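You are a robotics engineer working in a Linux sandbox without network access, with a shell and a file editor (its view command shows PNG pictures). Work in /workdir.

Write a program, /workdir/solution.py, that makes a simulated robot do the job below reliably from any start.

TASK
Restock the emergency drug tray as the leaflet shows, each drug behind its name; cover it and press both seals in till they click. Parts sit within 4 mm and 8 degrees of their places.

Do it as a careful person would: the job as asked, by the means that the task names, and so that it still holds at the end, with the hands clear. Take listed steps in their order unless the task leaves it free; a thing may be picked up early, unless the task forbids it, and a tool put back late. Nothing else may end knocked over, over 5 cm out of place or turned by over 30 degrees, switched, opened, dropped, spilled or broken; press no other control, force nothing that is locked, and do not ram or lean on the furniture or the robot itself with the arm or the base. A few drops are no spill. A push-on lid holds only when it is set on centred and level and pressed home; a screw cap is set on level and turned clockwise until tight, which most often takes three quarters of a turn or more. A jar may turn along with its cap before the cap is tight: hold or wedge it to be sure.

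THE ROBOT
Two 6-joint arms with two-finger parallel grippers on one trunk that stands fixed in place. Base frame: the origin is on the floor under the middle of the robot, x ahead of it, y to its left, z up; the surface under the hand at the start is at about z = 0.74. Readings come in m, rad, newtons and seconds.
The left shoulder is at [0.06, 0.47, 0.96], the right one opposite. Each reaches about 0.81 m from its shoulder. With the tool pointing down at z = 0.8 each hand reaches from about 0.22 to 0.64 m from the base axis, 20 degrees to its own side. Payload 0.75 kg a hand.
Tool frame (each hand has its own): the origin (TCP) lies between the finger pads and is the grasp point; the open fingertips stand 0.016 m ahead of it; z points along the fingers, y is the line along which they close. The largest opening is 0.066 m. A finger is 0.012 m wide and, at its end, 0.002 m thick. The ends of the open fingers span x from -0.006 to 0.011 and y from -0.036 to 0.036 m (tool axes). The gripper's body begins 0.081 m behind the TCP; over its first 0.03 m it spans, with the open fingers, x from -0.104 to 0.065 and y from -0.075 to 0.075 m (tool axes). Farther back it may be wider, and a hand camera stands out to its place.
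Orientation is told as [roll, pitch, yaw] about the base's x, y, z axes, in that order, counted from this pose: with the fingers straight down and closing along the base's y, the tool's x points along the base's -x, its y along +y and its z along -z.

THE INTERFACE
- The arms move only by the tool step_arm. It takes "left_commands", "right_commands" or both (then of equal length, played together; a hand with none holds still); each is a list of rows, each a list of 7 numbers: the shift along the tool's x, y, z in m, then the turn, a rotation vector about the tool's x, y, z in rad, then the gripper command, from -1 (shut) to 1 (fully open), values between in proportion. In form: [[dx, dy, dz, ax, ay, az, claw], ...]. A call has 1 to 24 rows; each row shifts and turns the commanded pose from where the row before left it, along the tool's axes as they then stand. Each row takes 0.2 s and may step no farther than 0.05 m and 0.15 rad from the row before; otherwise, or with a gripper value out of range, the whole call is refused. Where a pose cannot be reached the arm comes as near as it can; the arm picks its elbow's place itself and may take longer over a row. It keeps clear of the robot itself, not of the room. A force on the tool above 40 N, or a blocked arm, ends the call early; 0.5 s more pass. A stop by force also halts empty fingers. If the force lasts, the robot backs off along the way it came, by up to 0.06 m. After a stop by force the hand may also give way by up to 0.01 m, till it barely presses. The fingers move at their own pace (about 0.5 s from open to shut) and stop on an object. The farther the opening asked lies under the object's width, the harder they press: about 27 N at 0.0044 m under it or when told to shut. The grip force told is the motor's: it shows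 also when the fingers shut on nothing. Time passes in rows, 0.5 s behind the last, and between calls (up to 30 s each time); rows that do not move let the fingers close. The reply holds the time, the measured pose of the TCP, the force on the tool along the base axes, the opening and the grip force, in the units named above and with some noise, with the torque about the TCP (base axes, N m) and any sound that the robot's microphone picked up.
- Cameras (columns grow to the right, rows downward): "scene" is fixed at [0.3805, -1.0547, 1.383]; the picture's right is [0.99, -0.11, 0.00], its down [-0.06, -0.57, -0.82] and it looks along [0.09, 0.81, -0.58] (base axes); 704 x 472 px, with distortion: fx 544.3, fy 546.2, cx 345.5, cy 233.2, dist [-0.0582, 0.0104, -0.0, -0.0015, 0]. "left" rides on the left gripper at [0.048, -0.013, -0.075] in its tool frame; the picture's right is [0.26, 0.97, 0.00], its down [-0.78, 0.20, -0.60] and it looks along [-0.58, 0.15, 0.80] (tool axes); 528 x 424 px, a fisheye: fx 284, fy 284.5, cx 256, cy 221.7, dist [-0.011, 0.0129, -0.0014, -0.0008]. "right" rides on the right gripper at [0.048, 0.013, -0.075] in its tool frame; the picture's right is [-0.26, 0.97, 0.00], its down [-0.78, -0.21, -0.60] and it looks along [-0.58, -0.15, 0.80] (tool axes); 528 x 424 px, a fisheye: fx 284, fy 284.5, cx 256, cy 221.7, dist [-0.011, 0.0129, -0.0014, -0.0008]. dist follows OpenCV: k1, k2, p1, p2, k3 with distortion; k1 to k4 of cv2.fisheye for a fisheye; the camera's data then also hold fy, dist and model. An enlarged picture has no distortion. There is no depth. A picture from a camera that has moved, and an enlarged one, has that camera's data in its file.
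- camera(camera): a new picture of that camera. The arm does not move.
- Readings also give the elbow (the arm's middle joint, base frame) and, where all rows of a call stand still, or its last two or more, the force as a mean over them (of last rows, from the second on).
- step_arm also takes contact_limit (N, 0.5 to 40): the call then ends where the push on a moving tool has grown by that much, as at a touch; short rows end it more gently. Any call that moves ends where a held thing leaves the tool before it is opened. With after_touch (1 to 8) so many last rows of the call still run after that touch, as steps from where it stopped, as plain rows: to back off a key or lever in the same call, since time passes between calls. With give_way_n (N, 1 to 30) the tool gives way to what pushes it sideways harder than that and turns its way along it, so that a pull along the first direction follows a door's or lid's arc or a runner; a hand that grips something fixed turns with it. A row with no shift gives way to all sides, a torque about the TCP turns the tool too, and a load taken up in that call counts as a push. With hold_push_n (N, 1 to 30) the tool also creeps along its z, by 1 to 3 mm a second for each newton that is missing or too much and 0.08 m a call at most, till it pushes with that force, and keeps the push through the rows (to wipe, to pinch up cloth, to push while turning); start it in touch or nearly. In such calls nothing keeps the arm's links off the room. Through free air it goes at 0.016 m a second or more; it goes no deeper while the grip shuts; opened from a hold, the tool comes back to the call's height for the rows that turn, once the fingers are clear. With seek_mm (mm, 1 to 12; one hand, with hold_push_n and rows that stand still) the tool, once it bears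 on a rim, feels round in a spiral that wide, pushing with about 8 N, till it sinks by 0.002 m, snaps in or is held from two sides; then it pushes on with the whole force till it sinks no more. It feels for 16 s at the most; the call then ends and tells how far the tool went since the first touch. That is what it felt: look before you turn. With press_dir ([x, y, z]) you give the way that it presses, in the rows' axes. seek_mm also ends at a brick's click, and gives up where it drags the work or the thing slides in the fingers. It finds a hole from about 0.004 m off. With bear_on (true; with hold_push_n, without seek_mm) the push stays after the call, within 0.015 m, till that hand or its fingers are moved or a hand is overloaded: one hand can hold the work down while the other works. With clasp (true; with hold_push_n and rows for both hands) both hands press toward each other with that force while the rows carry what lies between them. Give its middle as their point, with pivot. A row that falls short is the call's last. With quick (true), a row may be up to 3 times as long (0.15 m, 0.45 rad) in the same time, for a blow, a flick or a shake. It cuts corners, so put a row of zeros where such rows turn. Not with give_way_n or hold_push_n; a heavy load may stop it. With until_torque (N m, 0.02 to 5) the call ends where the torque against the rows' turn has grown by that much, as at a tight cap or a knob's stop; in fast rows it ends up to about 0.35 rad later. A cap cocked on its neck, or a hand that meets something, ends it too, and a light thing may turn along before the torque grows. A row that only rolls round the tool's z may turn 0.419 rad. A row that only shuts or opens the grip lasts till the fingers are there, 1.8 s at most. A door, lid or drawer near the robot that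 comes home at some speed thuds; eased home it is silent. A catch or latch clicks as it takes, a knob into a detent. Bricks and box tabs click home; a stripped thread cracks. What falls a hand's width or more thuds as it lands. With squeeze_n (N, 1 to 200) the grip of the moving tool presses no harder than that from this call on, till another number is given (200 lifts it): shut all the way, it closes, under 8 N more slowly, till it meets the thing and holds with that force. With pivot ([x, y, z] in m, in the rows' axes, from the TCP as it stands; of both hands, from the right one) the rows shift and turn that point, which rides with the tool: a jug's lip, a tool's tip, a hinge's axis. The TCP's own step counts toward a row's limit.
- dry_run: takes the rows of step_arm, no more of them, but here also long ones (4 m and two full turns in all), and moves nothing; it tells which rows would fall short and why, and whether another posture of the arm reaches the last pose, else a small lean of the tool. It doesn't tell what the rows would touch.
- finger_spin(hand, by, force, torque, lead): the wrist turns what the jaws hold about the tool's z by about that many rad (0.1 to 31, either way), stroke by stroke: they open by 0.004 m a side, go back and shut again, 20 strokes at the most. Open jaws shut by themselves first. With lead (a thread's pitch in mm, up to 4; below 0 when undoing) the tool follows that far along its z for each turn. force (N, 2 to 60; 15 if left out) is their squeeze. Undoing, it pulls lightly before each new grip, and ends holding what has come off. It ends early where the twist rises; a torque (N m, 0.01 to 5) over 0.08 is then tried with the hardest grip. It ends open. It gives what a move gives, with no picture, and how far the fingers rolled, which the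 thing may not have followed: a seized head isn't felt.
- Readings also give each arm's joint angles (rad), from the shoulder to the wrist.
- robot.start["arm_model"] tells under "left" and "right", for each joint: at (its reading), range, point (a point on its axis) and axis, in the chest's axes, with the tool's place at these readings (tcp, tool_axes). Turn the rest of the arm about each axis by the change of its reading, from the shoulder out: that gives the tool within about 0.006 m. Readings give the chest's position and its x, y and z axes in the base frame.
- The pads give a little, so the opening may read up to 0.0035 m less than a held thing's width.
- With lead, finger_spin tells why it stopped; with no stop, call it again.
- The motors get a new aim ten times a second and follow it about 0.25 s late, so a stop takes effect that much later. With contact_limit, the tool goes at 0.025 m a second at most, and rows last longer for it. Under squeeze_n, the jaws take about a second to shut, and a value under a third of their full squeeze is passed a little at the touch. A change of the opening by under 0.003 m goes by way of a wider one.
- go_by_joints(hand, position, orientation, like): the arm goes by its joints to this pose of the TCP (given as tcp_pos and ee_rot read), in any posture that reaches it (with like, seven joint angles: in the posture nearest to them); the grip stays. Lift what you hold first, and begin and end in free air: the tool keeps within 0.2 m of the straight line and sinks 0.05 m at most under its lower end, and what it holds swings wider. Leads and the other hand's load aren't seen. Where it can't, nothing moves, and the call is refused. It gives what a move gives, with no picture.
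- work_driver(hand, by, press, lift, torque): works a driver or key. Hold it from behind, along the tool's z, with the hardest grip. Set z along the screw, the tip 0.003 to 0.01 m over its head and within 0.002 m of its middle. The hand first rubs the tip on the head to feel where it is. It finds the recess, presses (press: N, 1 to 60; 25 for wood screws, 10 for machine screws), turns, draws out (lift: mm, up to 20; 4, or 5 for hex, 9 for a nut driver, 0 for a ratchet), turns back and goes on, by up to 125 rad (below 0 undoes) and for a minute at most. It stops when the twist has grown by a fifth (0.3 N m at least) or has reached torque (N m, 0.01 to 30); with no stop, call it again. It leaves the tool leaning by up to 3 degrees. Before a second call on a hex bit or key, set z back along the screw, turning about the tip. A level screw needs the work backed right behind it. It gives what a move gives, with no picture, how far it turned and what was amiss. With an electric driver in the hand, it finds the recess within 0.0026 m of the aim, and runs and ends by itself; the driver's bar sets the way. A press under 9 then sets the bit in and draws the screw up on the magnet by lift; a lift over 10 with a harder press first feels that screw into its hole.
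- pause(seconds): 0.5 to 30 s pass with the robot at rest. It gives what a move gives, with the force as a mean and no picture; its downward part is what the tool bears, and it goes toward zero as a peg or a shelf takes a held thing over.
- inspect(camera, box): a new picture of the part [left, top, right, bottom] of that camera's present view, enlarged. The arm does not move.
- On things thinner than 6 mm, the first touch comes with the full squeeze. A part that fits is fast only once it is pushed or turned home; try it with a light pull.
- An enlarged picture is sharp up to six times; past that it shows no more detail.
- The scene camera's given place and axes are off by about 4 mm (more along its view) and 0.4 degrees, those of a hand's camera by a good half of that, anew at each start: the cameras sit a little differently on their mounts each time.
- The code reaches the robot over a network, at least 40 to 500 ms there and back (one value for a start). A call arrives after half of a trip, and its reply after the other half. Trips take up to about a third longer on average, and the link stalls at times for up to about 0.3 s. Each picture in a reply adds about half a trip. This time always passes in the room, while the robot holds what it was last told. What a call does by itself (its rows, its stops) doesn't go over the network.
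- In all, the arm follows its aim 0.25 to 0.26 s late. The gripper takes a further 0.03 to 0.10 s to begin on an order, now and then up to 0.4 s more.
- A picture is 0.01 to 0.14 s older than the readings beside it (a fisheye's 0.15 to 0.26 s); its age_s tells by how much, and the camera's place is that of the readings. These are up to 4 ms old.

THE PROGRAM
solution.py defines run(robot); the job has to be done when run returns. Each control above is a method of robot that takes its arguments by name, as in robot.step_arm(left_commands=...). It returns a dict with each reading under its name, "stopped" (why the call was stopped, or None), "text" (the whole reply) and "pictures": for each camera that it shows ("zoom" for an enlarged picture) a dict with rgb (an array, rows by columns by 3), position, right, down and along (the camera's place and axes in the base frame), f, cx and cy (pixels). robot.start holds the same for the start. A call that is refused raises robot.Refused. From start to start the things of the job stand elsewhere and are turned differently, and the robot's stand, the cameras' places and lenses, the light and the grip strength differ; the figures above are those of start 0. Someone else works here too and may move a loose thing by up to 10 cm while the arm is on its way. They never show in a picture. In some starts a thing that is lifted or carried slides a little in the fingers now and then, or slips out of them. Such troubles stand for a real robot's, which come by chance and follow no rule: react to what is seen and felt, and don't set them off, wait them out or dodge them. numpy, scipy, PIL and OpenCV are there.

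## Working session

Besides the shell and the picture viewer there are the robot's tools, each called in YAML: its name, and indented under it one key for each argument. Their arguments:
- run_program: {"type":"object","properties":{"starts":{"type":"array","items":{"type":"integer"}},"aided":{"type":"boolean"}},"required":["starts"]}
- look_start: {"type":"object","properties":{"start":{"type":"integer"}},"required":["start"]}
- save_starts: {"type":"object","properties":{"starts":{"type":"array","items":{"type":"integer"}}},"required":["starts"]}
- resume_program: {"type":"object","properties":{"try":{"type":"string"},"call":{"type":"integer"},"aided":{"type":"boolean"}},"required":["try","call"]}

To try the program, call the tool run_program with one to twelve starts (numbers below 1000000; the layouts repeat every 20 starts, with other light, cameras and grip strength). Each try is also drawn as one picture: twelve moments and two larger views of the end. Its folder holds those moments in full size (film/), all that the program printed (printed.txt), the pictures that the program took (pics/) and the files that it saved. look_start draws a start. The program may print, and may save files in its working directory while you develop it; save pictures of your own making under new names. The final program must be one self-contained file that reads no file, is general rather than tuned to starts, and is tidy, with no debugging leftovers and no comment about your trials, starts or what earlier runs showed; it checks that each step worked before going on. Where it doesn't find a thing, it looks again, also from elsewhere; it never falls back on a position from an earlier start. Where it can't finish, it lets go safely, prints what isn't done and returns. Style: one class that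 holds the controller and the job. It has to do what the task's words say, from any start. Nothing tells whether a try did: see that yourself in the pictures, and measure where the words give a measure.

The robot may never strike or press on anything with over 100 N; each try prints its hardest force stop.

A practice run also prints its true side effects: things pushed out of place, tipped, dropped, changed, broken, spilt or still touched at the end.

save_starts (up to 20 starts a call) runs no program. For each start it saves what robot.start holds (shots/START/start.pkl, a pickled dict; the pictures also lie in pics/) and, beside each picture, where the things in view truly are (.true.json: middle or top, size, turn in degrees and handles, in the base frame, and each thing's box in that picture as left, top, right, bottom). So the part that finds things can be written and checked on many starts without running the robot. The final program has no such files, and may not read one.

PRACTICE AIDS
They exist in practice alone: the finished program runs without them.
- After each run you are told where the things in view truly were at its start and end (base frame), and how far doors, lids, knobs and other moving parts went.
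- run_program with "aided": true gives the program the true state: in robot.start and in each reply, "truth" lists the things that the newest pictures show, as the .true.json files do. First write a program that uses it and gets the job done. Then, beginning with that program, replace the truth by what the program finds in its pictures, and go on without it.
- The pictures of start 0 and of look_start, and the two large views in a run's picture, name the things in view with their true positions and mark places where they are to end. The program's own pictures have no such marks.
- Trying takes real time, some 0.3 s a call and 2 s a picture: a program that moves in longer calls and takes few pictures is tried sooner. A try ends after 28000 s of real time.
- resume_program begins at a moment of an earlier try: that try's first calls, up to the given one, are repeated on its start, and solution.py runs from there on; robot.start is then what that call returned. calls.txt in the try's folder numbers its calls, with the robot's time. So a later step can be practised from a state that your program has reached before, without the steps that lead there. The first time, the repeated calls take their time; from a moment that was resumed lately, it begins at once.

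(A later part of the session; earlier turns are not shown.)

```bash
cd /workdir && cat src/10_geom.py src/20_vision.py
```

```text
from itertools import product
from operator import itemgetter
from types import SimpleNamespace as Record

import cv2
import numpy as np
from scipy.optimize import least_squares
from scipy.spatial.transform import Rotation

MM = 1e-3
DEG = np.pi / 180
UP = np.array([0.0, 0.0, 1.0])
DOWNWARD = np.diag([-1.0, 1.0, -1.0])
by_cost = itemgetter(0)


# ---------------------------------------------------------------- frames

def frame(rotation=None, at=(0, 0, 0)):
    pose = np.eye(4)
    pose[:3, 3] = at
    if rotation is not None:
        pose[:3, :3] = rotation
    return pose


def shift(x=0.0, y=0.0, z=0.0):
    return frame(at=(x, y, z))


def inv(pose):
    return frame(pose[:3, :3].T, -pose[:3, :3].T @ pose[:3, 3])


def carry(pose, points):
    return np.asarray(points) @ pose[:3, :3].T + pose[:3, 3]


def twist(x):
    return frame(cv2.Rodrigues(np.asarray(x[3:], float))[0], x[:3])


def untwist(pose):
    return np.r_[pose[:3, 3], Rotation.from_matrix(pose[:3, :3]).as_rotvec()]


def pivoted(turn, point):
    return twist([*point, *turn]) @ frame(at=-point)


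def yawed(angle, at=(0, 0, 0)):
    return twist([*at, 0, 0, angle])


def yaw_of(pose):
    return np.arctan2(pose[1, 0], pose[0, 0])


def lean_of(pose):
    return np.arccos(np.clip(pose[2, 2], -1, 1))


def wrap(angle, period=2 * np.pi):
    return (angle + period / 2) % period - period / 2


def unit(vectors):
    return vectors / (np.linalg.norm(vectors, axis=-1, keepdims=True) + 1e-12)


def aimed(heading, tilt, at=(0, 0, 0)):
    """Tool pose whose fingers close level and point down, leaning toward the heading."""
    return yawed(heading, at) @ twist([0, 0, 0, 0, -tilt, 0]) @ frame(DOWNWARD)


# ---------------------------------------------------------------- arm model

JOINTS = [0, 1, 3, 4, 5, 6]
WRIST = np.array([0, 0, -200]) * MM
UPPER_ARM, FOREARM, CRANK = 305.8 * MM, 300 * MM, 11.2 * DEG


def make_chain(model, chest):
    axes = unit(np.array(model["axis"], float)[JOINTS])
    tool = Rotation.from_matrix(np.array(model["tool_axes"]).T).as_matrix()
    return Record(at=np.array(model["at"])[JOINTS], limits=np.array(model["range"])[JOINTS],
                  points=np.array(model["point"])[JOINTS] + chest, axes=axes,
                  tool=frame(tool, np.array(model["tcp"]) + chest))


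def forward(chain, angles, jacobian=False):
    pose, axes, points = np.eye(4), [], []
    for axis, point, angle in zip(chain.axes, chain.points, angles - chain.at):
        axes.append(pose[:3, :3] @ axis)
        points.append(carry(pose, point))
        turn = cv2.Rodrigues(axis * angle)[0]
        pose = pose @ frame(turn, point - turn @ point)
    pose = pose @ chain.tool
    if jacobian:
        return pose, np.vstack([np.cross(axes, pose[:3, 3] - np.array(points)).T, np.array(axes).T])
    return pose


def posture(chain, tool):
    """The joint angles, with the elbow up and the wrist bent down, that bring the tool to this pose."""
    arm = carry(tool, WRIST) - chain.points[1]
    reach, bearing = np.linalg.norm(arm), np.arctan2(arm[1], arm[0])
    slope = np.arccos(arm[2] / reach)
    upper, fore = (np.arccos(np.clip((a * a + reach * reach - b * b) / (2 * a * reach), -1, 1))
                   for a, b in ((UPPER_ARM, FOREARM), (FOREARM, UPPER_ARM)))
    wrist = (yawed(bearing) @ twist([0, 0, 0, 0, slope + fore, 0]))[:3, :3].T @ tool[:3, :3]
    sign = np.sign(chain.axes[0][2])
    return np.array([sign * bearing, slope - upper - CRANK, upper + fore + CRANK, sign * np.arctan2(wrist[1, 2], wrist[0, 2]),
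                     np.arccos(np.clip(wrist[2, 2], -1, 1)), sign * np.arctan2(wrist[2, 1], -wrist[2, 0])])


def inverse(chain, goal, angles):
    """Joint angles near the given ones that reach the goal, and how far they miss it."""
    angles = np.array(angles, float)
    for _ in range(60):
        pose, jacobian = forward(chain, angles, True)
        error = np.r_[goal[:3, 3] - pose[:3, 3], cv2.Rodrigues(goal[:3, :3] @ pose[:3, :3].T)[0].ravel()]
        if np.abs(error).max() < 2e-5:
            break
        step = np.linalg.solve(jacobian.T @ jacobian + 1e-6 * np.eye(6), jacobian.T @ error)
        angles = np.clip(angles + step * min(1, 0.3 / np.abs(step).max()), *chain.limits.T)
    return angles, np.abs(error).max()


# ---------------------------------------------------------------- pictures

# Middle hue (degrees), half width of the hue band and least saturation of each colour.
HUES = dict(adrenaline=(2, 14, 0.25), amiodarone=(31, 15, 0.18), glucose=(56, 14, 0.16),
            atropine=(135, 18, 0.18), calcium=(184, 14, 0.20), lidocaine=(217, 14, 0.43),
            naloxone=(269, 17, 0.20), magnesium=(322, 32, 0.07), seal=(112, 21, 0.25))
PRINT_HUES = dict(HUES, lidocaine=(216, 14, 0.28))
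DARK, LIGHT, BLACK, GREY = (-1, 0, 0), (-2, 0, 0), (-3, 0, 0), (-4, 0, 0)


def white_balance(rgb):
    """Channel gains that turn the picture's many grey surfaces neutral."""
    pixels = np.asarray(rgb, np.float32).reshape(-1, 3)[::7]
    pixels = pixels[(pixels.min(1) > 70) & (pixels.max(1) < 248)]
    gain = np.ones(3, np.float32)
    for limit in (0.35, 0.15, 0.08):
        seen = pixels * gain
        grey = seen[np.ptp(seen, axis=1) < limit * seen.max(1)]
        if len(grey) > 200:
            tint = np.median(grey / grey.mean(1, keepdims=True), axis=0)
            gain = gain / tint
    return gain


def make_view(picture, gain, pose):
    rgb = np.asarray(picture["rgb"])
    image = cv2.GaussianBlur(rgb.astype(np.float32), (0, 0), 0.7) * gain
    return Record(rgb=rgb, image=image, pose=pose, model=picture.get("model"), dist=picture.get("dist"),
                  focal=np.array([picture["f"], picture.get("fy", picture["f"])]),
                  centre=np.array([picture["cx"], picture["cy"]]), size=np.array(rgb.shape[1::-1]))


def fisheye_gain(angle, k):
    return 1 + k[0] * angle ** 2 + k[1] * angle ** 4 + k[2] * angle ** 6 + k[3] * angle ** 8


def project(view, points):
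    seen = carry(inv(view.pose), points)
    if view.model == "fisheye":
        radius = np.linalg.norm(seen[..., :2], axis=-1, keepdims=True) + 1e-12
        angle = np.minimum(np.arctan2(radius, seen[..., 2:]), 1.5)
        flat = seen[..., :2] / radius * angle * fisheye_gain(angle, view.dist)
    else:
        flat = seen[..., :2] / np.maximum(seen[..., 2:], MM)
        if view.model == "radial":
            square = np.minimum((flat ** 2).sum(-1, keepdims=True), 2)
            flat = flat * (1 + view.dist[0] * square + view.dist[1] * square ** 2)
    return flat * view.focal + view.centre


def sight_line(view, pixel):
    flat = (np.asarray(pixel) - view.centre) / view.focal
    if view.model == "fisheye":
        radius = np.linalg.norm(flat) + 1e-12
        flat = flat / radius * np.tan(min(radius / fisheye_gain(radius, view.dist), 1.5))
    return view.pose[:3, :3] @ unit(np.r_[flat, 1])


def in_picture(view, pixels, margin=4):
    return ((pixels > margin) & (pixels < view.size - 1 - margin)).all(-1)


def sample(image, pixels):
    grid = np.asarray(pixels, np.float32)
    values = cv2.remap(image, grid.reshape(len(grid), -1, 2), None, cv2.INTER_LINEAR)
    return values.reshape(grid.shape[:-1] + image.shape[2:])


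def to_hsv(colours):
    flat = np.ascontiguousarray(colours, np.float32).reshape(1, -1, 3)
    return cv2.cvtColor(flat, cv2.COLOR_RGB2HSV).reshape(colours.shape)


def ramp(value, low, high):
    return np.clip((value - low) / (high - low), 0, 1)


def likeness(hsv, tone):
    """How much each colour looks like the tone, from 0 to 1."""
    hue, width, saturation = tone
    off = np.abs(wrap(hsv[..., 0] - hue, 360))
    return (ramp(off, 1.3 * width + 1e-3, 0.7 * width) * ramp(hsv[..., 1] - saturation, -0.04, 0.04)
            * ramp(hsv[..., 2], 35, 55))


def top_view(view, middle, height, span, step):
    """The picture laid onto a level plane: its colours and the place of each of them."""
    ticks = np.arange(-span, span + step / 2, step)
    places = np.stack([*np.meshgrid(middle[0] + ticks, middle[1] + ticks), np.full((len(ticks),) * 2, height)], -1)
    pixels = project(view, places)
    return sample(view.image, pixels) * in_picture(view, pixels, 1)[..., None], places


# ---------------------------------------------------------------- outlines
# An outline is an array with a row for each edge point: place, direction along the edge,
# direction out of the shape, and the tone that the shape has.

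def edge(points, along, outward, tone):
    rows = np.empty((len(points), 12))
    rows[:, :3], rows[:, 3:6], rows[:, 6:9], rows[:, 9:] = points, along, outward, tone
    return rows


def arc(middle, radius, tone, first=0.0, last=2 * np.pi, step=2 * MM):
    count = max(10, int((last - first) * radius / step))
    angles = first + (last - first) * (np.arange(count) + 0.5) / count
    outward = np.c_[np.cos(angles), np.sin(angles), np.zeros(count)]
    return edge(np.asarray(middle) + radius * outward, outward[:, [1, 0, 2]] * [-1, 1, 0], outward, tone)


def line(start, end, outward, tone, step=2 * MM):
    start, end = np.asarray(start, float), np.asarray(end, float)
    count = max(3, int(np.linalg.norm(end - start) / step))
    return edge(start + (end - start) * ((np.arange(count) + 0.5) / count)[:, None], unit(end - start), outward, tone)


def rectangle(middle, length, width, tone, step=2 * MM, corner=0.5 * MM):
    half, sides = np.array([length / 2, width / 2, 0]), []
    for outward in np.array([[1, 0, 0], [0, 1, 0], [-1, 0, 0], [0, -1, 0]]):
        along = np.cross(UP, outward) * (half - corner)
        sides.append(line(middle + outward * half - along, middle + outward * half + along, outward, tone, step))
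    return np.vstack(sides)


def placed(pose, outline):
    turn = pose[:3, :3].T
    return np.hstack([carry(pose, outline[:, :3]), outline[:, 3:6] @ turn, outline[:, 6:9] @ turn, outline[:, 9:]])


def facing(eye, radius):
    """The bearing of an eye from an upright cylinder, and half the angle of the side that it sees."""
    return np.arctan2(eye[1], eye[0]), np.arccos(min(radius / max(np.hypot(eye[0], eye[1]), 1e-6), 1))


def flanks(eye, radius, low, high, tone):
    """The two straight sides of an upright cylinder's silhouette."""
    (toward, half), pieces = facing(eye, radius), [np.zeros((0, 12))]
    for angle in (toward - half, toward + half) if half > 0.4 else ():
        outward = np.array([np.cos(angle), np.sin(angle), 0])
        pieces.append(line(*(radius * outward + np.outer([low, high], UP)), outward, tone, 1.5 * MM))
    return np.vstack(pieces)


def cylinder(eye, radius, low, high, tone, bevels=(0, 0)):
    """The silhouette of an upright cylinder, whose lower and upper rims may be bevelled."""
    toward, half = facing(eye, radius)
    pieces = []
    for height, way, bevel in ((low, -1, bevels[0]), (high, 1, bevels[1])):
        shows_end = way * (eye[2] - height) > 0
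        if shows_end or half > 0.2:
            first, last = (half, 2 * np.pi - half) if shows_end else (-half, half)
            rim = arc([0, 0, height], radius, tone, toward + first, toward + last, 1.5 * MM)
            shows_bevel = ((rim[:, 6:9] + way * UP) * (eye - rim[:, :3])).sum(1, keepdims=True) > 0
            rim[:, :3] -= bevel * np.where(shows_bevel == shows_end, way * UP, rim[:, 6:9])
            rim[:, 8] = way
            pieces.append(rim)
    return np.vstack([*pieces, flanks(eye, radius, low + bevels[0], high - bevels[1], tone)])


def band(eye, radius, low, high, tone):
    """The two edges of a stripe round an upright cylinder, as far as they show clearly."""
    toward, half = facing(eye, radius)
    if np.hypot(eye[0], eye[1]) - radius < 0.35 * abs(eye[2] - low):
        return np.zeros((0, 12))
    pieces = [arc([0, 0, height], radius, tone, toward - 0.75 * half, toward + 0.75 * half, MM) for height in (low, high)]
    pieces[0][:, 6:9], pieces[1][:, 6:9] = -UP, UP
    return np.vstack(pieces)


def block(eye, low, high, tone):
    """The silhouette of a box between two corners."""
    corners, pieces = np.array([low, high], float), []
    for axis in range(3):
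        a, b = (axis + 1) % 3, (axis + 2) % 3
        for i, j in ((0, 0), (0, 1), (1, 0), (1, 1)):
            ends = corners + np.outer([1, -1], np.eye(3)[axis]) * MM
            ends[:, a], ends[:, b] = corners[i, a], corners[j, b]
            first, second = np.eye(3)[a] * (2 * i - 1), np.eye(3)[b] * (2 * j - 1)
            if ((eye - ends[0]) @ first > 0) != ((eye - ends[0]) @ second > 0):
                pieces.append(line(*ends, unit(first + second), tone))
    return np.vstack(pieces)


def find_edges(view, outline, reach):
    """For each outline point, the matching edge within reach pixels across it."""
    pixels = project(view, outline[:, :3])
    along = unit(project(view, outline[:, :3] + 0.1 * MM * outline[:, 3:6]) - pixels)
    normal = along[:, ::-1] * [1, -1]
    normal *= np.sign(((project(view, outline[:, :3] + 0.1 * MM * outline[:, 6:9]) - pixels) * normal).sum(1))[:, None]
    offsets = np.arange(-reach - 3.0, reach + 4.0)
    across = pixels[:, None] + offsets[:, None] * normal[:, None]
    profile = sum(sample(view.image, across + k * along[:, None]) for k in (-1, 0, 1)) / 3
    inner, outer = (profile[:, :-6] + profile[:, 1:-5]) / 2, (profile[:, 6:] + profile[:, 5:-1]) / 2
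    a, b = to_hsv(inner), to_hsv(outer)
    tone = outline[:, 9:].T[:, :, None]
    ratio = (inner.sum(2) + 10) / (outer.sum(2) + 10)
    match = np.select(
        [tone[0] == DARK[0], tone[0] == LIGHT[0], tone[0] == BLACK[0], tone[0] == GREY[0]],
        [ramp(ratio, 0.92, 0.75), ramp(ratio, 1.04, 1.2) * ramp(a[..., 1], 0.3, 0.15),
         ramp(ratio, 0.8, 0.55) * ramp(a[..., 2], 95, 70) * ramp(b[..., 2], 65, 85), ramp(a[..., 1], 0.3, 0.15)],
        ramp(likeness(a, tone) - likeness(b, tone), 0.1, 0.6))
    slope = np.linalg.norm(profile[:, 2:] - profile[:, :-2], axis=2)[:, 1:-1]
    before, here, after = slope[:, :-2], slope[:, 1:-1], slope[:, 2:]
    score = (here >= before) * (here > after) * match * ramp(here, 4, 25) * (1 - 0.6 * (offsets[3:-3] / reach) ** 2)
    rows, best = np.arange(len(pixels)), score.argmax(1)
    before, here, after = before[rows, best], here[rows, best], after[rows, best]
    offset = offsets[3 + best] + np.clip(0.5 * (before - after) / np.minimum(before - 2 * here + after, -1e-6), -1, 1)
    middle = reach + 3
    near = profile[:, middle - 3:middle + 4]
    in_glare, behind_finger = near.min(axis=(1, 2)) > 228, (near.max(axis=(1, 2)) < 62) & (outline[:, 9] != BLACK[0])
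    visible = in_picture(view, pixels) & ~in_glare & ~behind_finger
    return pixels + offset[:, None] * normal, normal, visible & (score[rows, best] > 0.15), visible


def fit(view, outline_of, start, spread, reaches=(8, 4, 3), about=None, screens=()):
    """Move a shape from its start pose until its outline lies on the edges in the picture.

    outline_of gives the outline for an eye in the shape's frame. spread tells how far each of the six
    freedoms may be off (mm and degrees), along and around the axes of the frame about, which is the start
    pose if left out. screens are solids that may hide a part of the outline.
    """
    about = start if about is None else about
    spread, moved, eye = np.asarray(spread) * np.repeat([MM, DEG], 3), np.zeros(6), view.pose[:3, 3]

    def pose_of(x):
        return about @ twist(x * spread) @ inv(about) @ start

    nothing = Record(pose=start, count=0, share=0.0, strain=0.0)
    for reach in reaches:
        pose = pose_of(moved)
        outline = outline_of(carry(inv(pose), eye))
        if len(outline) < 8:
            return nothing
        target, normal, good, visible = find_edges(view, placed(pose, outline), reach)
        if screens:
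            visible &= ~is_hidden(carry(pose, outline[:, :3]), eye, screens)
        good &= visible
        if good.sum() < 8:
            return nothing

        def misses(x):
            return ((project(view, carry(pose_of(x), outline[good, :3])) - target[good]) * normal[good]).sum(1)

        miss = misses(moved)
        jacobian = np.array([(misses(moved + 1e-3 * step) - miss) / 1e-3 for step in np.eye(6)]).T
        for width in np.geomspace(0.7 * reach, max(0.7, 0.2 * reach), 5):
            weight = min(1, 60 / len(miss)) / 0.4 ** 2 / (1 + (miss / width) ** 2) ** 2
            information = jacobian.T @ (weight[:, None] * jacobian) + np.eye(6)
            moved = moved - np.linalg.solve(information, jacobian.T @ (weight * miss) + moved)
            miss = misses(moved)
    count = int((np.abs(miss) < 1.2).sum())
    return Record(pose=pose_of(moved), count=count, share=count / visible.sum(), strain=np.abs(moved).max())


def find_pattern(view, patches, height, middle, span, count=3):
    """Likely level poses of a flat pattern of coloured patches (tone, x, y, length, width)."""
    step = 4 * MM
    colours, places = top_view(view, middle, height, span, step)
    hsv = to_hsv(colours)
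    maps = {tone: cv2.GaussianBlur(likeness(hsv, tone).astype(np.float32), (0, 0), 1.2) for tone, *_ in patches}
    size, found = len(places), []
    for angle in np.arange(0, 360, 4) * DEG:
        turn, total = yawed(angle)[:2, :2], np.zeros((size, size), np.float32)
        for tone, x, y, length, _ in patches:
            part = np.zeros_like(total)
            spots = np.linspace(-0.4, 0.4, 5) * length
            for spot in spots:
                dx, dy = turn @ [x + spot, y] / step
                part += cv2.warpAffine(maps[tone], np.array([[1, 0, -dx], [0, 1, -dy]]), (size, size))
            total += np.sqrt(part / len(spots))
        row, column = np.unravel_index(total.argmax(), total.shape)
        found.append((total[row, column], angle, places[row, column]))
    poses = []
    for _, angle, place in sorted(found, key=lambda entry: -entry[0]):
        if len(poses) < count and all(abs(wrap(angle - yaw_of(pose))) > 7 * DEG for pose in poses):
            poses.append(yawed(angle, place))
    return poses


# ---------------------------------------------------------------- the tray
# Its frame lies in the middle of the foam's top, x along the names and y toward the back row.

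TABLE = 0.740
FOAM = TABLE + 34 * MM
NAMES = dict(glucose=(-66, 26, 116), calcium=(34, 34, 48), magnesium=(98, 34, 48),
             naloxone=(-84, -26, 76), amiodarone=(0, -26, 76), lidocaine=(84, -26, 76),
             adrenaline=(-63, -78, 118), atropine=(63, -78, 118))
NAME_PATCHES = [(PRINT_HUES[name], x * MM, y * MM, length * MM, 12 * MM) for name, (x, y, length) in NAMES.items()]
NAME_OUTLINE = np.vstack([rectangle(np.array([x, y, 0.2 * MM]), length, width, tone, 3 * MM)
                          for tone, x, y, length, width in NAME_PATCHES])
POCKETS = [("glucose", -98, 57), ("glucose", -34, 57), ("calcium", 34, 57), ("magnesium", 98, 57),
           ("naloxone", -105, -4), ("naloxone", -63, -4), ("amiodarone", -21, -4), ("amiodarone", 21, -4),
           ("lidocaine", 63, -4), ("lidocaine", 105, -4),
           ("adrenaline", -105, -56), ("adrenaline", -63, -56), ("adrenaline", -21, -56),
           ("atropine", 21, -56), ("atropine", 63, -56), ("atropine", 105, -56)]
POCKET_DEPTH = 20 * MM
LUG = 152 * MM


def pocket_outline(name, x, y):
    middle = np.array([x, y, 0]) * MM
    if name in ("calcium", "magnesium"):
        return rectangle(middle, 40 * MM, 28 * MM, DARK, 3 * MM)
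    return arc(middle, (21.9 if name == "glucose" else 12.8) * MM, DARK, step=3 * MM)


def lug_outline(eye, end):
    """The far side of the hole in one of the tray's lugs, which shows through the cover's lug too."""
    middle = np.array([end * LUG, 0, 0])
    toward = facing(eye - middle, 0)[0]
    return arc(middle, 3.6 * MM, DARK, toward + 2, toward + 2 * np.pi - 2, MM)
```

```bash
cd /workdir && cat src/30_parts.py
```

```text
# ---------------------------------------------------------------- the cover
# Its frame lies in the middle of its top, x along the handle.

RED, PALE_RED, BOARD_BLUE = HUES["adrenaline"], (2, 20, 0.2), (208, 22, 0.2)
BOARD = TABLE + 6 * MM
COVER_HEIGHT = 83 * MM
COVER_LUG = -55 * MM
COVER_SEAT = shift(z=59 * MM)
SEAL_SEAT = COVER_SEAT[2, 3] + COVER_LUG
COVER_FLATS = np.vstack(
    [rectangle(np.array([0, y, 0]) * MM, 120 * MM, 24 * MM, LIGHT, 3 * MM) for y in (-60, 60)]
    + [line([end * 165.5 * MM, -14 * MM, COVER_LUG], [end * 165.5 * MM, 14 * MM, COVER_LUG], [end, 0, 0], PALE_RED)
       for end in (-1, 1)]
    + [line([end * 140 * MM, side * 16 * MM, COVER_LUG], [end * 164 * MM, side * 16 * MM, COVER_LUG], [0, side, 0], PALE_RED)
       for end in (-1, 1) for side in (-1, 1)])


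def cover_outline(eye):
    return np.vstack([COVER_FLATS, block(eye, np.array([-40, -7, 0]) * MM, np.array([40, 7, 26]) * MM, RED)])


def spot_cover(view, middle):
    """Poses at which the picture may show the cover, going by red patches of its handle's size."""
    step, top = 2 * MM, BOARD + COVER_HEIGHT
    colours, places = top_view(view, middle, top + 20 * MM, 0.22, step)
    mask = (likeness(to_hsv(colours), RED) > 0.5).astype(np.uint8)
    for contour in cv2.findContours(mask, cv2.RETR_EXTERNAL, cv2.CHAIN_APPROX_SIMPLE)[0]:
        centre, (length, width), angle = cv2.minAreaRect(contour)
        if 60 * MM < max(length, width) * step < 110 * MM and 8 * MM < min(length, width) * step < 45 * MM:
            yield yawed((angle + 90 * (width > length)) * DEG, [*(places[0, 0, :2] + np.array(centre) * step), top])


# ---------------------------------------------------------------- the parts
# A drug's frame lies in the middle of its foot, z up and y away from its name. A seal's lies under its head.

def make_shape(length, width, height, grip, is_round=True, stripe=None, foot=0.0, stand=BOARD):
    return Record(length=length * MM, width=width * MM, height=height * MM, grip=grip * MM, is_round=is_round,
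                  stripe=stripe and np.array(stripe) * MM, foot=foot * MM, stand=stand)


VIAL = make_shape(24, 24, 52, 32, stripe=(24.4, 33.3, 7))
CARTON = make_shape(37.6, 25.4, 66, 46, is_round=False, stripe=(38.5, 66))
SHAPES = dict(adrenaline=VIAL, amiodarone=VIAL, atropine=VIAL, lidocaine=VIAL, naloxone=VIAL,
              calcium=CARTON, magnesium=CARTON, glucose=make_shape(42, 42, 73.3, 42, stripe=(35.5, 48.5, 10)),
              seal=make_shape(15.7, 15.7, 22, 14, foot=-20, stand=BOARD + 24 * MM))
CAP_RADIUS, CAP_HEIGHT = 10.77 * MM, 2.35 * MM
PIN_RADIUS = 2.85 * MM
ANY_GREEN = (105, 42, 0.25)


def outline_for(name, bare=False, astray=False):
    """A function that gives the part's outline for an eye in its frame.

    A bare part shows its foot too, and one that is astray may be seen from any side.
    """
    shape, tone = SHAPES[name], HUES[name]
    half = np.array([shape.length, shape.width, 0]) / 2

    def seal(eye):
        head = cylinder(eye, half[0], 0, shape.height, ANY_GREEN, (0, 2 * MM))
        if not bare:
            return head
        pin = cylinder(eye, PIN_RADIUS, shape.foot, 0, ANY_GREEN, (1.3 * MM, 0))
        toward = facing(eye, 0)[0]
        before_pin = (head[:, 2] < 0.1 * MM) & (np.abs(head[:, :2] @ [-np.sin(toward), np.cos(toward)]) < PIN_RADIUS + 0.5 * MM)
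        at_head = pin[:, :3] + (eye - pin[:, :3]) * (pin[:, 2:3] / np.minimum(pin[:, 2:3] - eye[2], -MM))
        return np.vstack([head[~before_pin], pin[np.hypot(at_head[:, 0], at_head[:, 1]) > half[0] + 0.7 * MM]])

    def vial(eye):
        low, high, hem = shape.stripe
        cap = cylinder(eye, CAP_RADIUS, shape.height - CAP_HEIGHT, shape.height, tone)
        pieces = [cap, band(eye, half[0], low, high, PRINT_HUES[name])]
        if astray:
            pieces[0] = cap[~is_hidden(cap[:, :3], eye, [solid(np.eye(4), shape.length, shape.width, 0, high + 4 * MM, True)])]
            rim = band(eye, half[0], hem, low, LIGHT)
            pieces += [flanks(eye, half[0], low, high, PRINT_HUES[name]), flanks(eye, half[0], hem, low, GREY), rim[rim[:, 8] < 0]]
        return np.vstack(pieces)

    def carton(eye):
        if not bare:
            outline = block(eye, -half + shape.stripe[0] * UP, half + shape.height * UP, tone)
            return outline[(outline[:, 2] > shape.stripe[0] + 0.1 * MM) | (np.abs(outline[:, 4]) < 0.5)]
        outline, (x, y, z) = block(eye, -half, half + shape.height * UP, tone), (half[0], half[1] * np.sign(eye[1]), shape.stripe[0])
        if abs(eye[1]) < half[1] + 0.1 * np.linalg.norm(eye):
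            return outline
        field = [line([MM - x, y, z], [x - MM, y, z], -UP, tone), line([MM - x, y, 0], [x - MM, y, 0], -UP, LIGHT, 1.5 * MM)]
        field += [line([side * x, y, MM], [side * x, y, z - 2 * MM], [side, 0, 0], GREY, 1.5 * MM) for side in (-1, 1)]
        return np.vstack([outline[(np.abs(outline[:, 1] - y) > 0.1 * MM) | (outline[:, 2] > z)], *field])

    return seal if name == "seal" else vial if shape.is_round else carton


def standing_poses(name):
    shape = SHAPES[name]
    headings = [-90] if shape.is_round else range(-180, 0, 12)
    return [yawed(heading * DEG, (shape.stand - 2 * MM) * UP) for heading in headings]


def lying_poses(name):
    """A vial lies level or propped up by its foot; a carton lies on a broad or a narrow side."""
    shape = SHAPES[name]
    ways = [(shape.length, 0, 0), (shape.length + 24 * MM, 20, 0) if shape.is_round else (shape.width, 0, 90)]
    return [yawed(heading * DEG, (BOARD - 2 * MM + size / 2) * UP) @ twist([0, 0, 0, 0, (90 + pitch) * DEG, 0]) @ yawed(spin * DEG)
            for heading in range(0, 360, 12) for size, pitch, spin in ways]


def middle_of(part):
    return carry(part.pose, SHAPES[part.name].height / 2 * UP)


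def is_lying(part):
    return lean_of(part.pose) > 0.5


def breadth(shape, hold):
    """The size of a held part between the fingers."""
    return shape.length if abs(hold[1, 0]) > 0.5 else shape.width


def spot(view, name, stances, outline_of, may_be=None):
    """Poses at which the picture may show this part, given the ways in which it may rest and a test of its place."""
    like = likeness(to_hsv(view.image), HUES[name]).astype(np.float32)
    _, _, stats, middles = cv2.connectedComponentsWithStats((like > 0.5).astype(np.uint8))
    ticks = np.arange(-18, 19, 2) * MM
    steps = np.array([[x, y, 0] for x in ticks for y in ticks])
    shape = SHAPES[name]
    marks = [carry(stance, (shape.height - (6 if shape.is_round or lean_of(stance) < 0.5 else 24) * MM) * UP) for stance in stances]
    eye, found = view.pose[:3, 3], []
    for area, middle in zip(stats[1:, cv2.CC_STAT_AREA], middles[1:]):
        way, best = sight_line(view, middle), (0.3, None)
        distance = (marks[0][2] - eye[2]) / min(way[2], -0.3)
        place = eye + distance * way
        if way[2] > -0.3 or not 40 < area * (distance / view.focal[0] / MM) ** 2 < 4000 or (may_be and not may_be(place)):
            continue
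        shifts = project(view, place + steps[:, None]) - project(view, place)
        for stance, mark in zip(stances, marks):
            pose = frame(at=eye + (mark[2] - eye[2]) / way[2] * way - mark) @ stance
            outline = placed(pose, outline_of(carry(inv(pose), eye)))
            outline = outline[outline[:, 9] >= 0][::2]
            if len(outline) >= 10:
                inside, outside = (sample(like, shifts + project(view, outline[:, :3] + gap * outline[:, 6:9]))
                                   for gap in (-1.5 * MM, 1.5 * MM))
                scores = (inside * (1 - outside)).mean(1)
                if scores.max() > best[0]:
                    best = scores.max(), frame(at=steps[scores.argmax()]) @ pose
        if best[1] is not None:
            found.append(best)
    return [pose for _, pose in sorted(found, key=lambda entry: -entry[0])]


# ---------------------------------------------------------------- the gripper

TIP = 16.2 * MM
PAD = np.array([3.5, 0, 13]) * MM
GRIPPER_CORNERS = np.array([[0, 0, TIP / MM], [64, 0, -63], [-104, 0, -81]]) * MM


def finger_edges(opening, side, back):
    """A finger's far inner and near outer edges, this far behind its tip."""
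    return (np.array([-1.12 * MM - 0.347 * back, side * (opening / 2 + 0.1 * MM + 0.093 * back), TIP - back]),
            np.array([8.68 * MM + 0.207 * back, side * (opening / 2 + 2.28 * MM + 0.41 * back), TIP - back]))


def finger_outline(opening):
    pieces = []
    for side in (-1, 1):
        far, near = zip(*(finger_edges(opening, side, back * MM) for back in (0, 2, 40, 60)))
        pieces += [line(far[1], far[3], [-1, -side, 0], BLACK, 3 * MM), line(near[1], near[2], [1, side, 0], BLACK),
                   line(far[0] + [MM, 0, 0], far[0] + [9 * MM, 0, 0], [0, -side, 1], BLACK, MM)]
    return np.vstack(pieces)


def gripper_points(opening):
    """Points on the outside of the fingers, the camera and the gripper's body."""
    points = []
    for side in (-1, 1):
        for back in np.arange(0, 75, 5) * MM:
            far, near = finger_edges(opening, side, back)
            near[0] += 7 * MM * (back > 57 * MM)
            points += [[x, y, near[2]] for x in np.linspace(far[0], near[0], 4) for y in (far[1], near[1])]
    camera = [[x, y, -75 + 0.77 * (x - 48)] for x in (32, 48, 64) for y in range(-36, 37, 12)]
    body = [[x, y, -81] for x in np.linspace(-104, 65, 10) for y in np.linspace(-75, 75, 9) if abs(x) < 50 or abs(y) < 40]
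    return np.vstack([points, np.array(camera + body) * MM])


# ---------------------------------------------------------------- solids

def solid(pose, length, width, low, high, is_round=False):
    radius = length / 2 * is_round
    return Record(back=inv(pose), half=np.array([length, width]) / 2 - radius, radius=radius, low=low, high=high)


def part_solids(part):
    shape = SHAPES[part.name]
    return [solid(part.pose, shape.length, shape.width, min(shape.foot, 0), shape.height, shape.is_round)]


def tray_solids(pose):
    return [solid(pose, 260 * MM, 180 * MM, -34 * MM, 0), solid(pose, 332 * MM, 32 * MM, -34 * MM, 0),
            solid(pose, 276 * MM, 196 * MM, -34 * MM, -24 * MM)]


def cover_solids(pose):
    return [solid(pose, 268 * MM, 188 * MM, -COVER_HEIGHT, 0), solid(pose, 80 * MM, 14 * MM, 0, 26 * MM),
            solid(pose, 332 * MM, 32 * MM, -COVER_HEIGHT, COVER_LUG)]


def cover_screens(pose):
    """The parts of the cover that cannot be seen through."""
    labels = [solid(pose @ shift(y=side * 60 * MM), 120 * MM, 24 * MM, -2 * MM, 2 * MM) for side in (-1, 1)]
    return labels + [solid(pose, 80 * MM, 14 * MM, 0, 26 * MM)]


def is_hidden(points, eye, solids):
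    rays = points[..., None, :] + unit(eye - points)[..., None, :] * np.arange(4, 200, 4)[:, None] * MM
    return gaps(rays, solids).min(-1) < 0.5 * MM


def gaps(points, solids):
    """The distance from each point to the nearest of the solids; below zero inside."""
    least = np.full(points.shape[:-1], np.inf)
    for body in solids:
        local = carry(body.back, points)
        x, y = np.abs(local[..., 0]) - body.half[0], np.abs(local[..., 1]) - body.half[1]
        beside = np.hypot(np.maximum(x, 0), np.maximum(y, 0)) + np.minimum(np.maximum(x, y), 0) - body.radius
        beyond = np.maximum(local[..., 2] - body.high, body.low - local[..., 2])
        outside = np.hypot(np.maximum(beside, 0), np.maximum(beyond, 0))
        least = np.minimum(least, outside + np.minimum(np.maximum(beside, beyond), 0))
    return least
```

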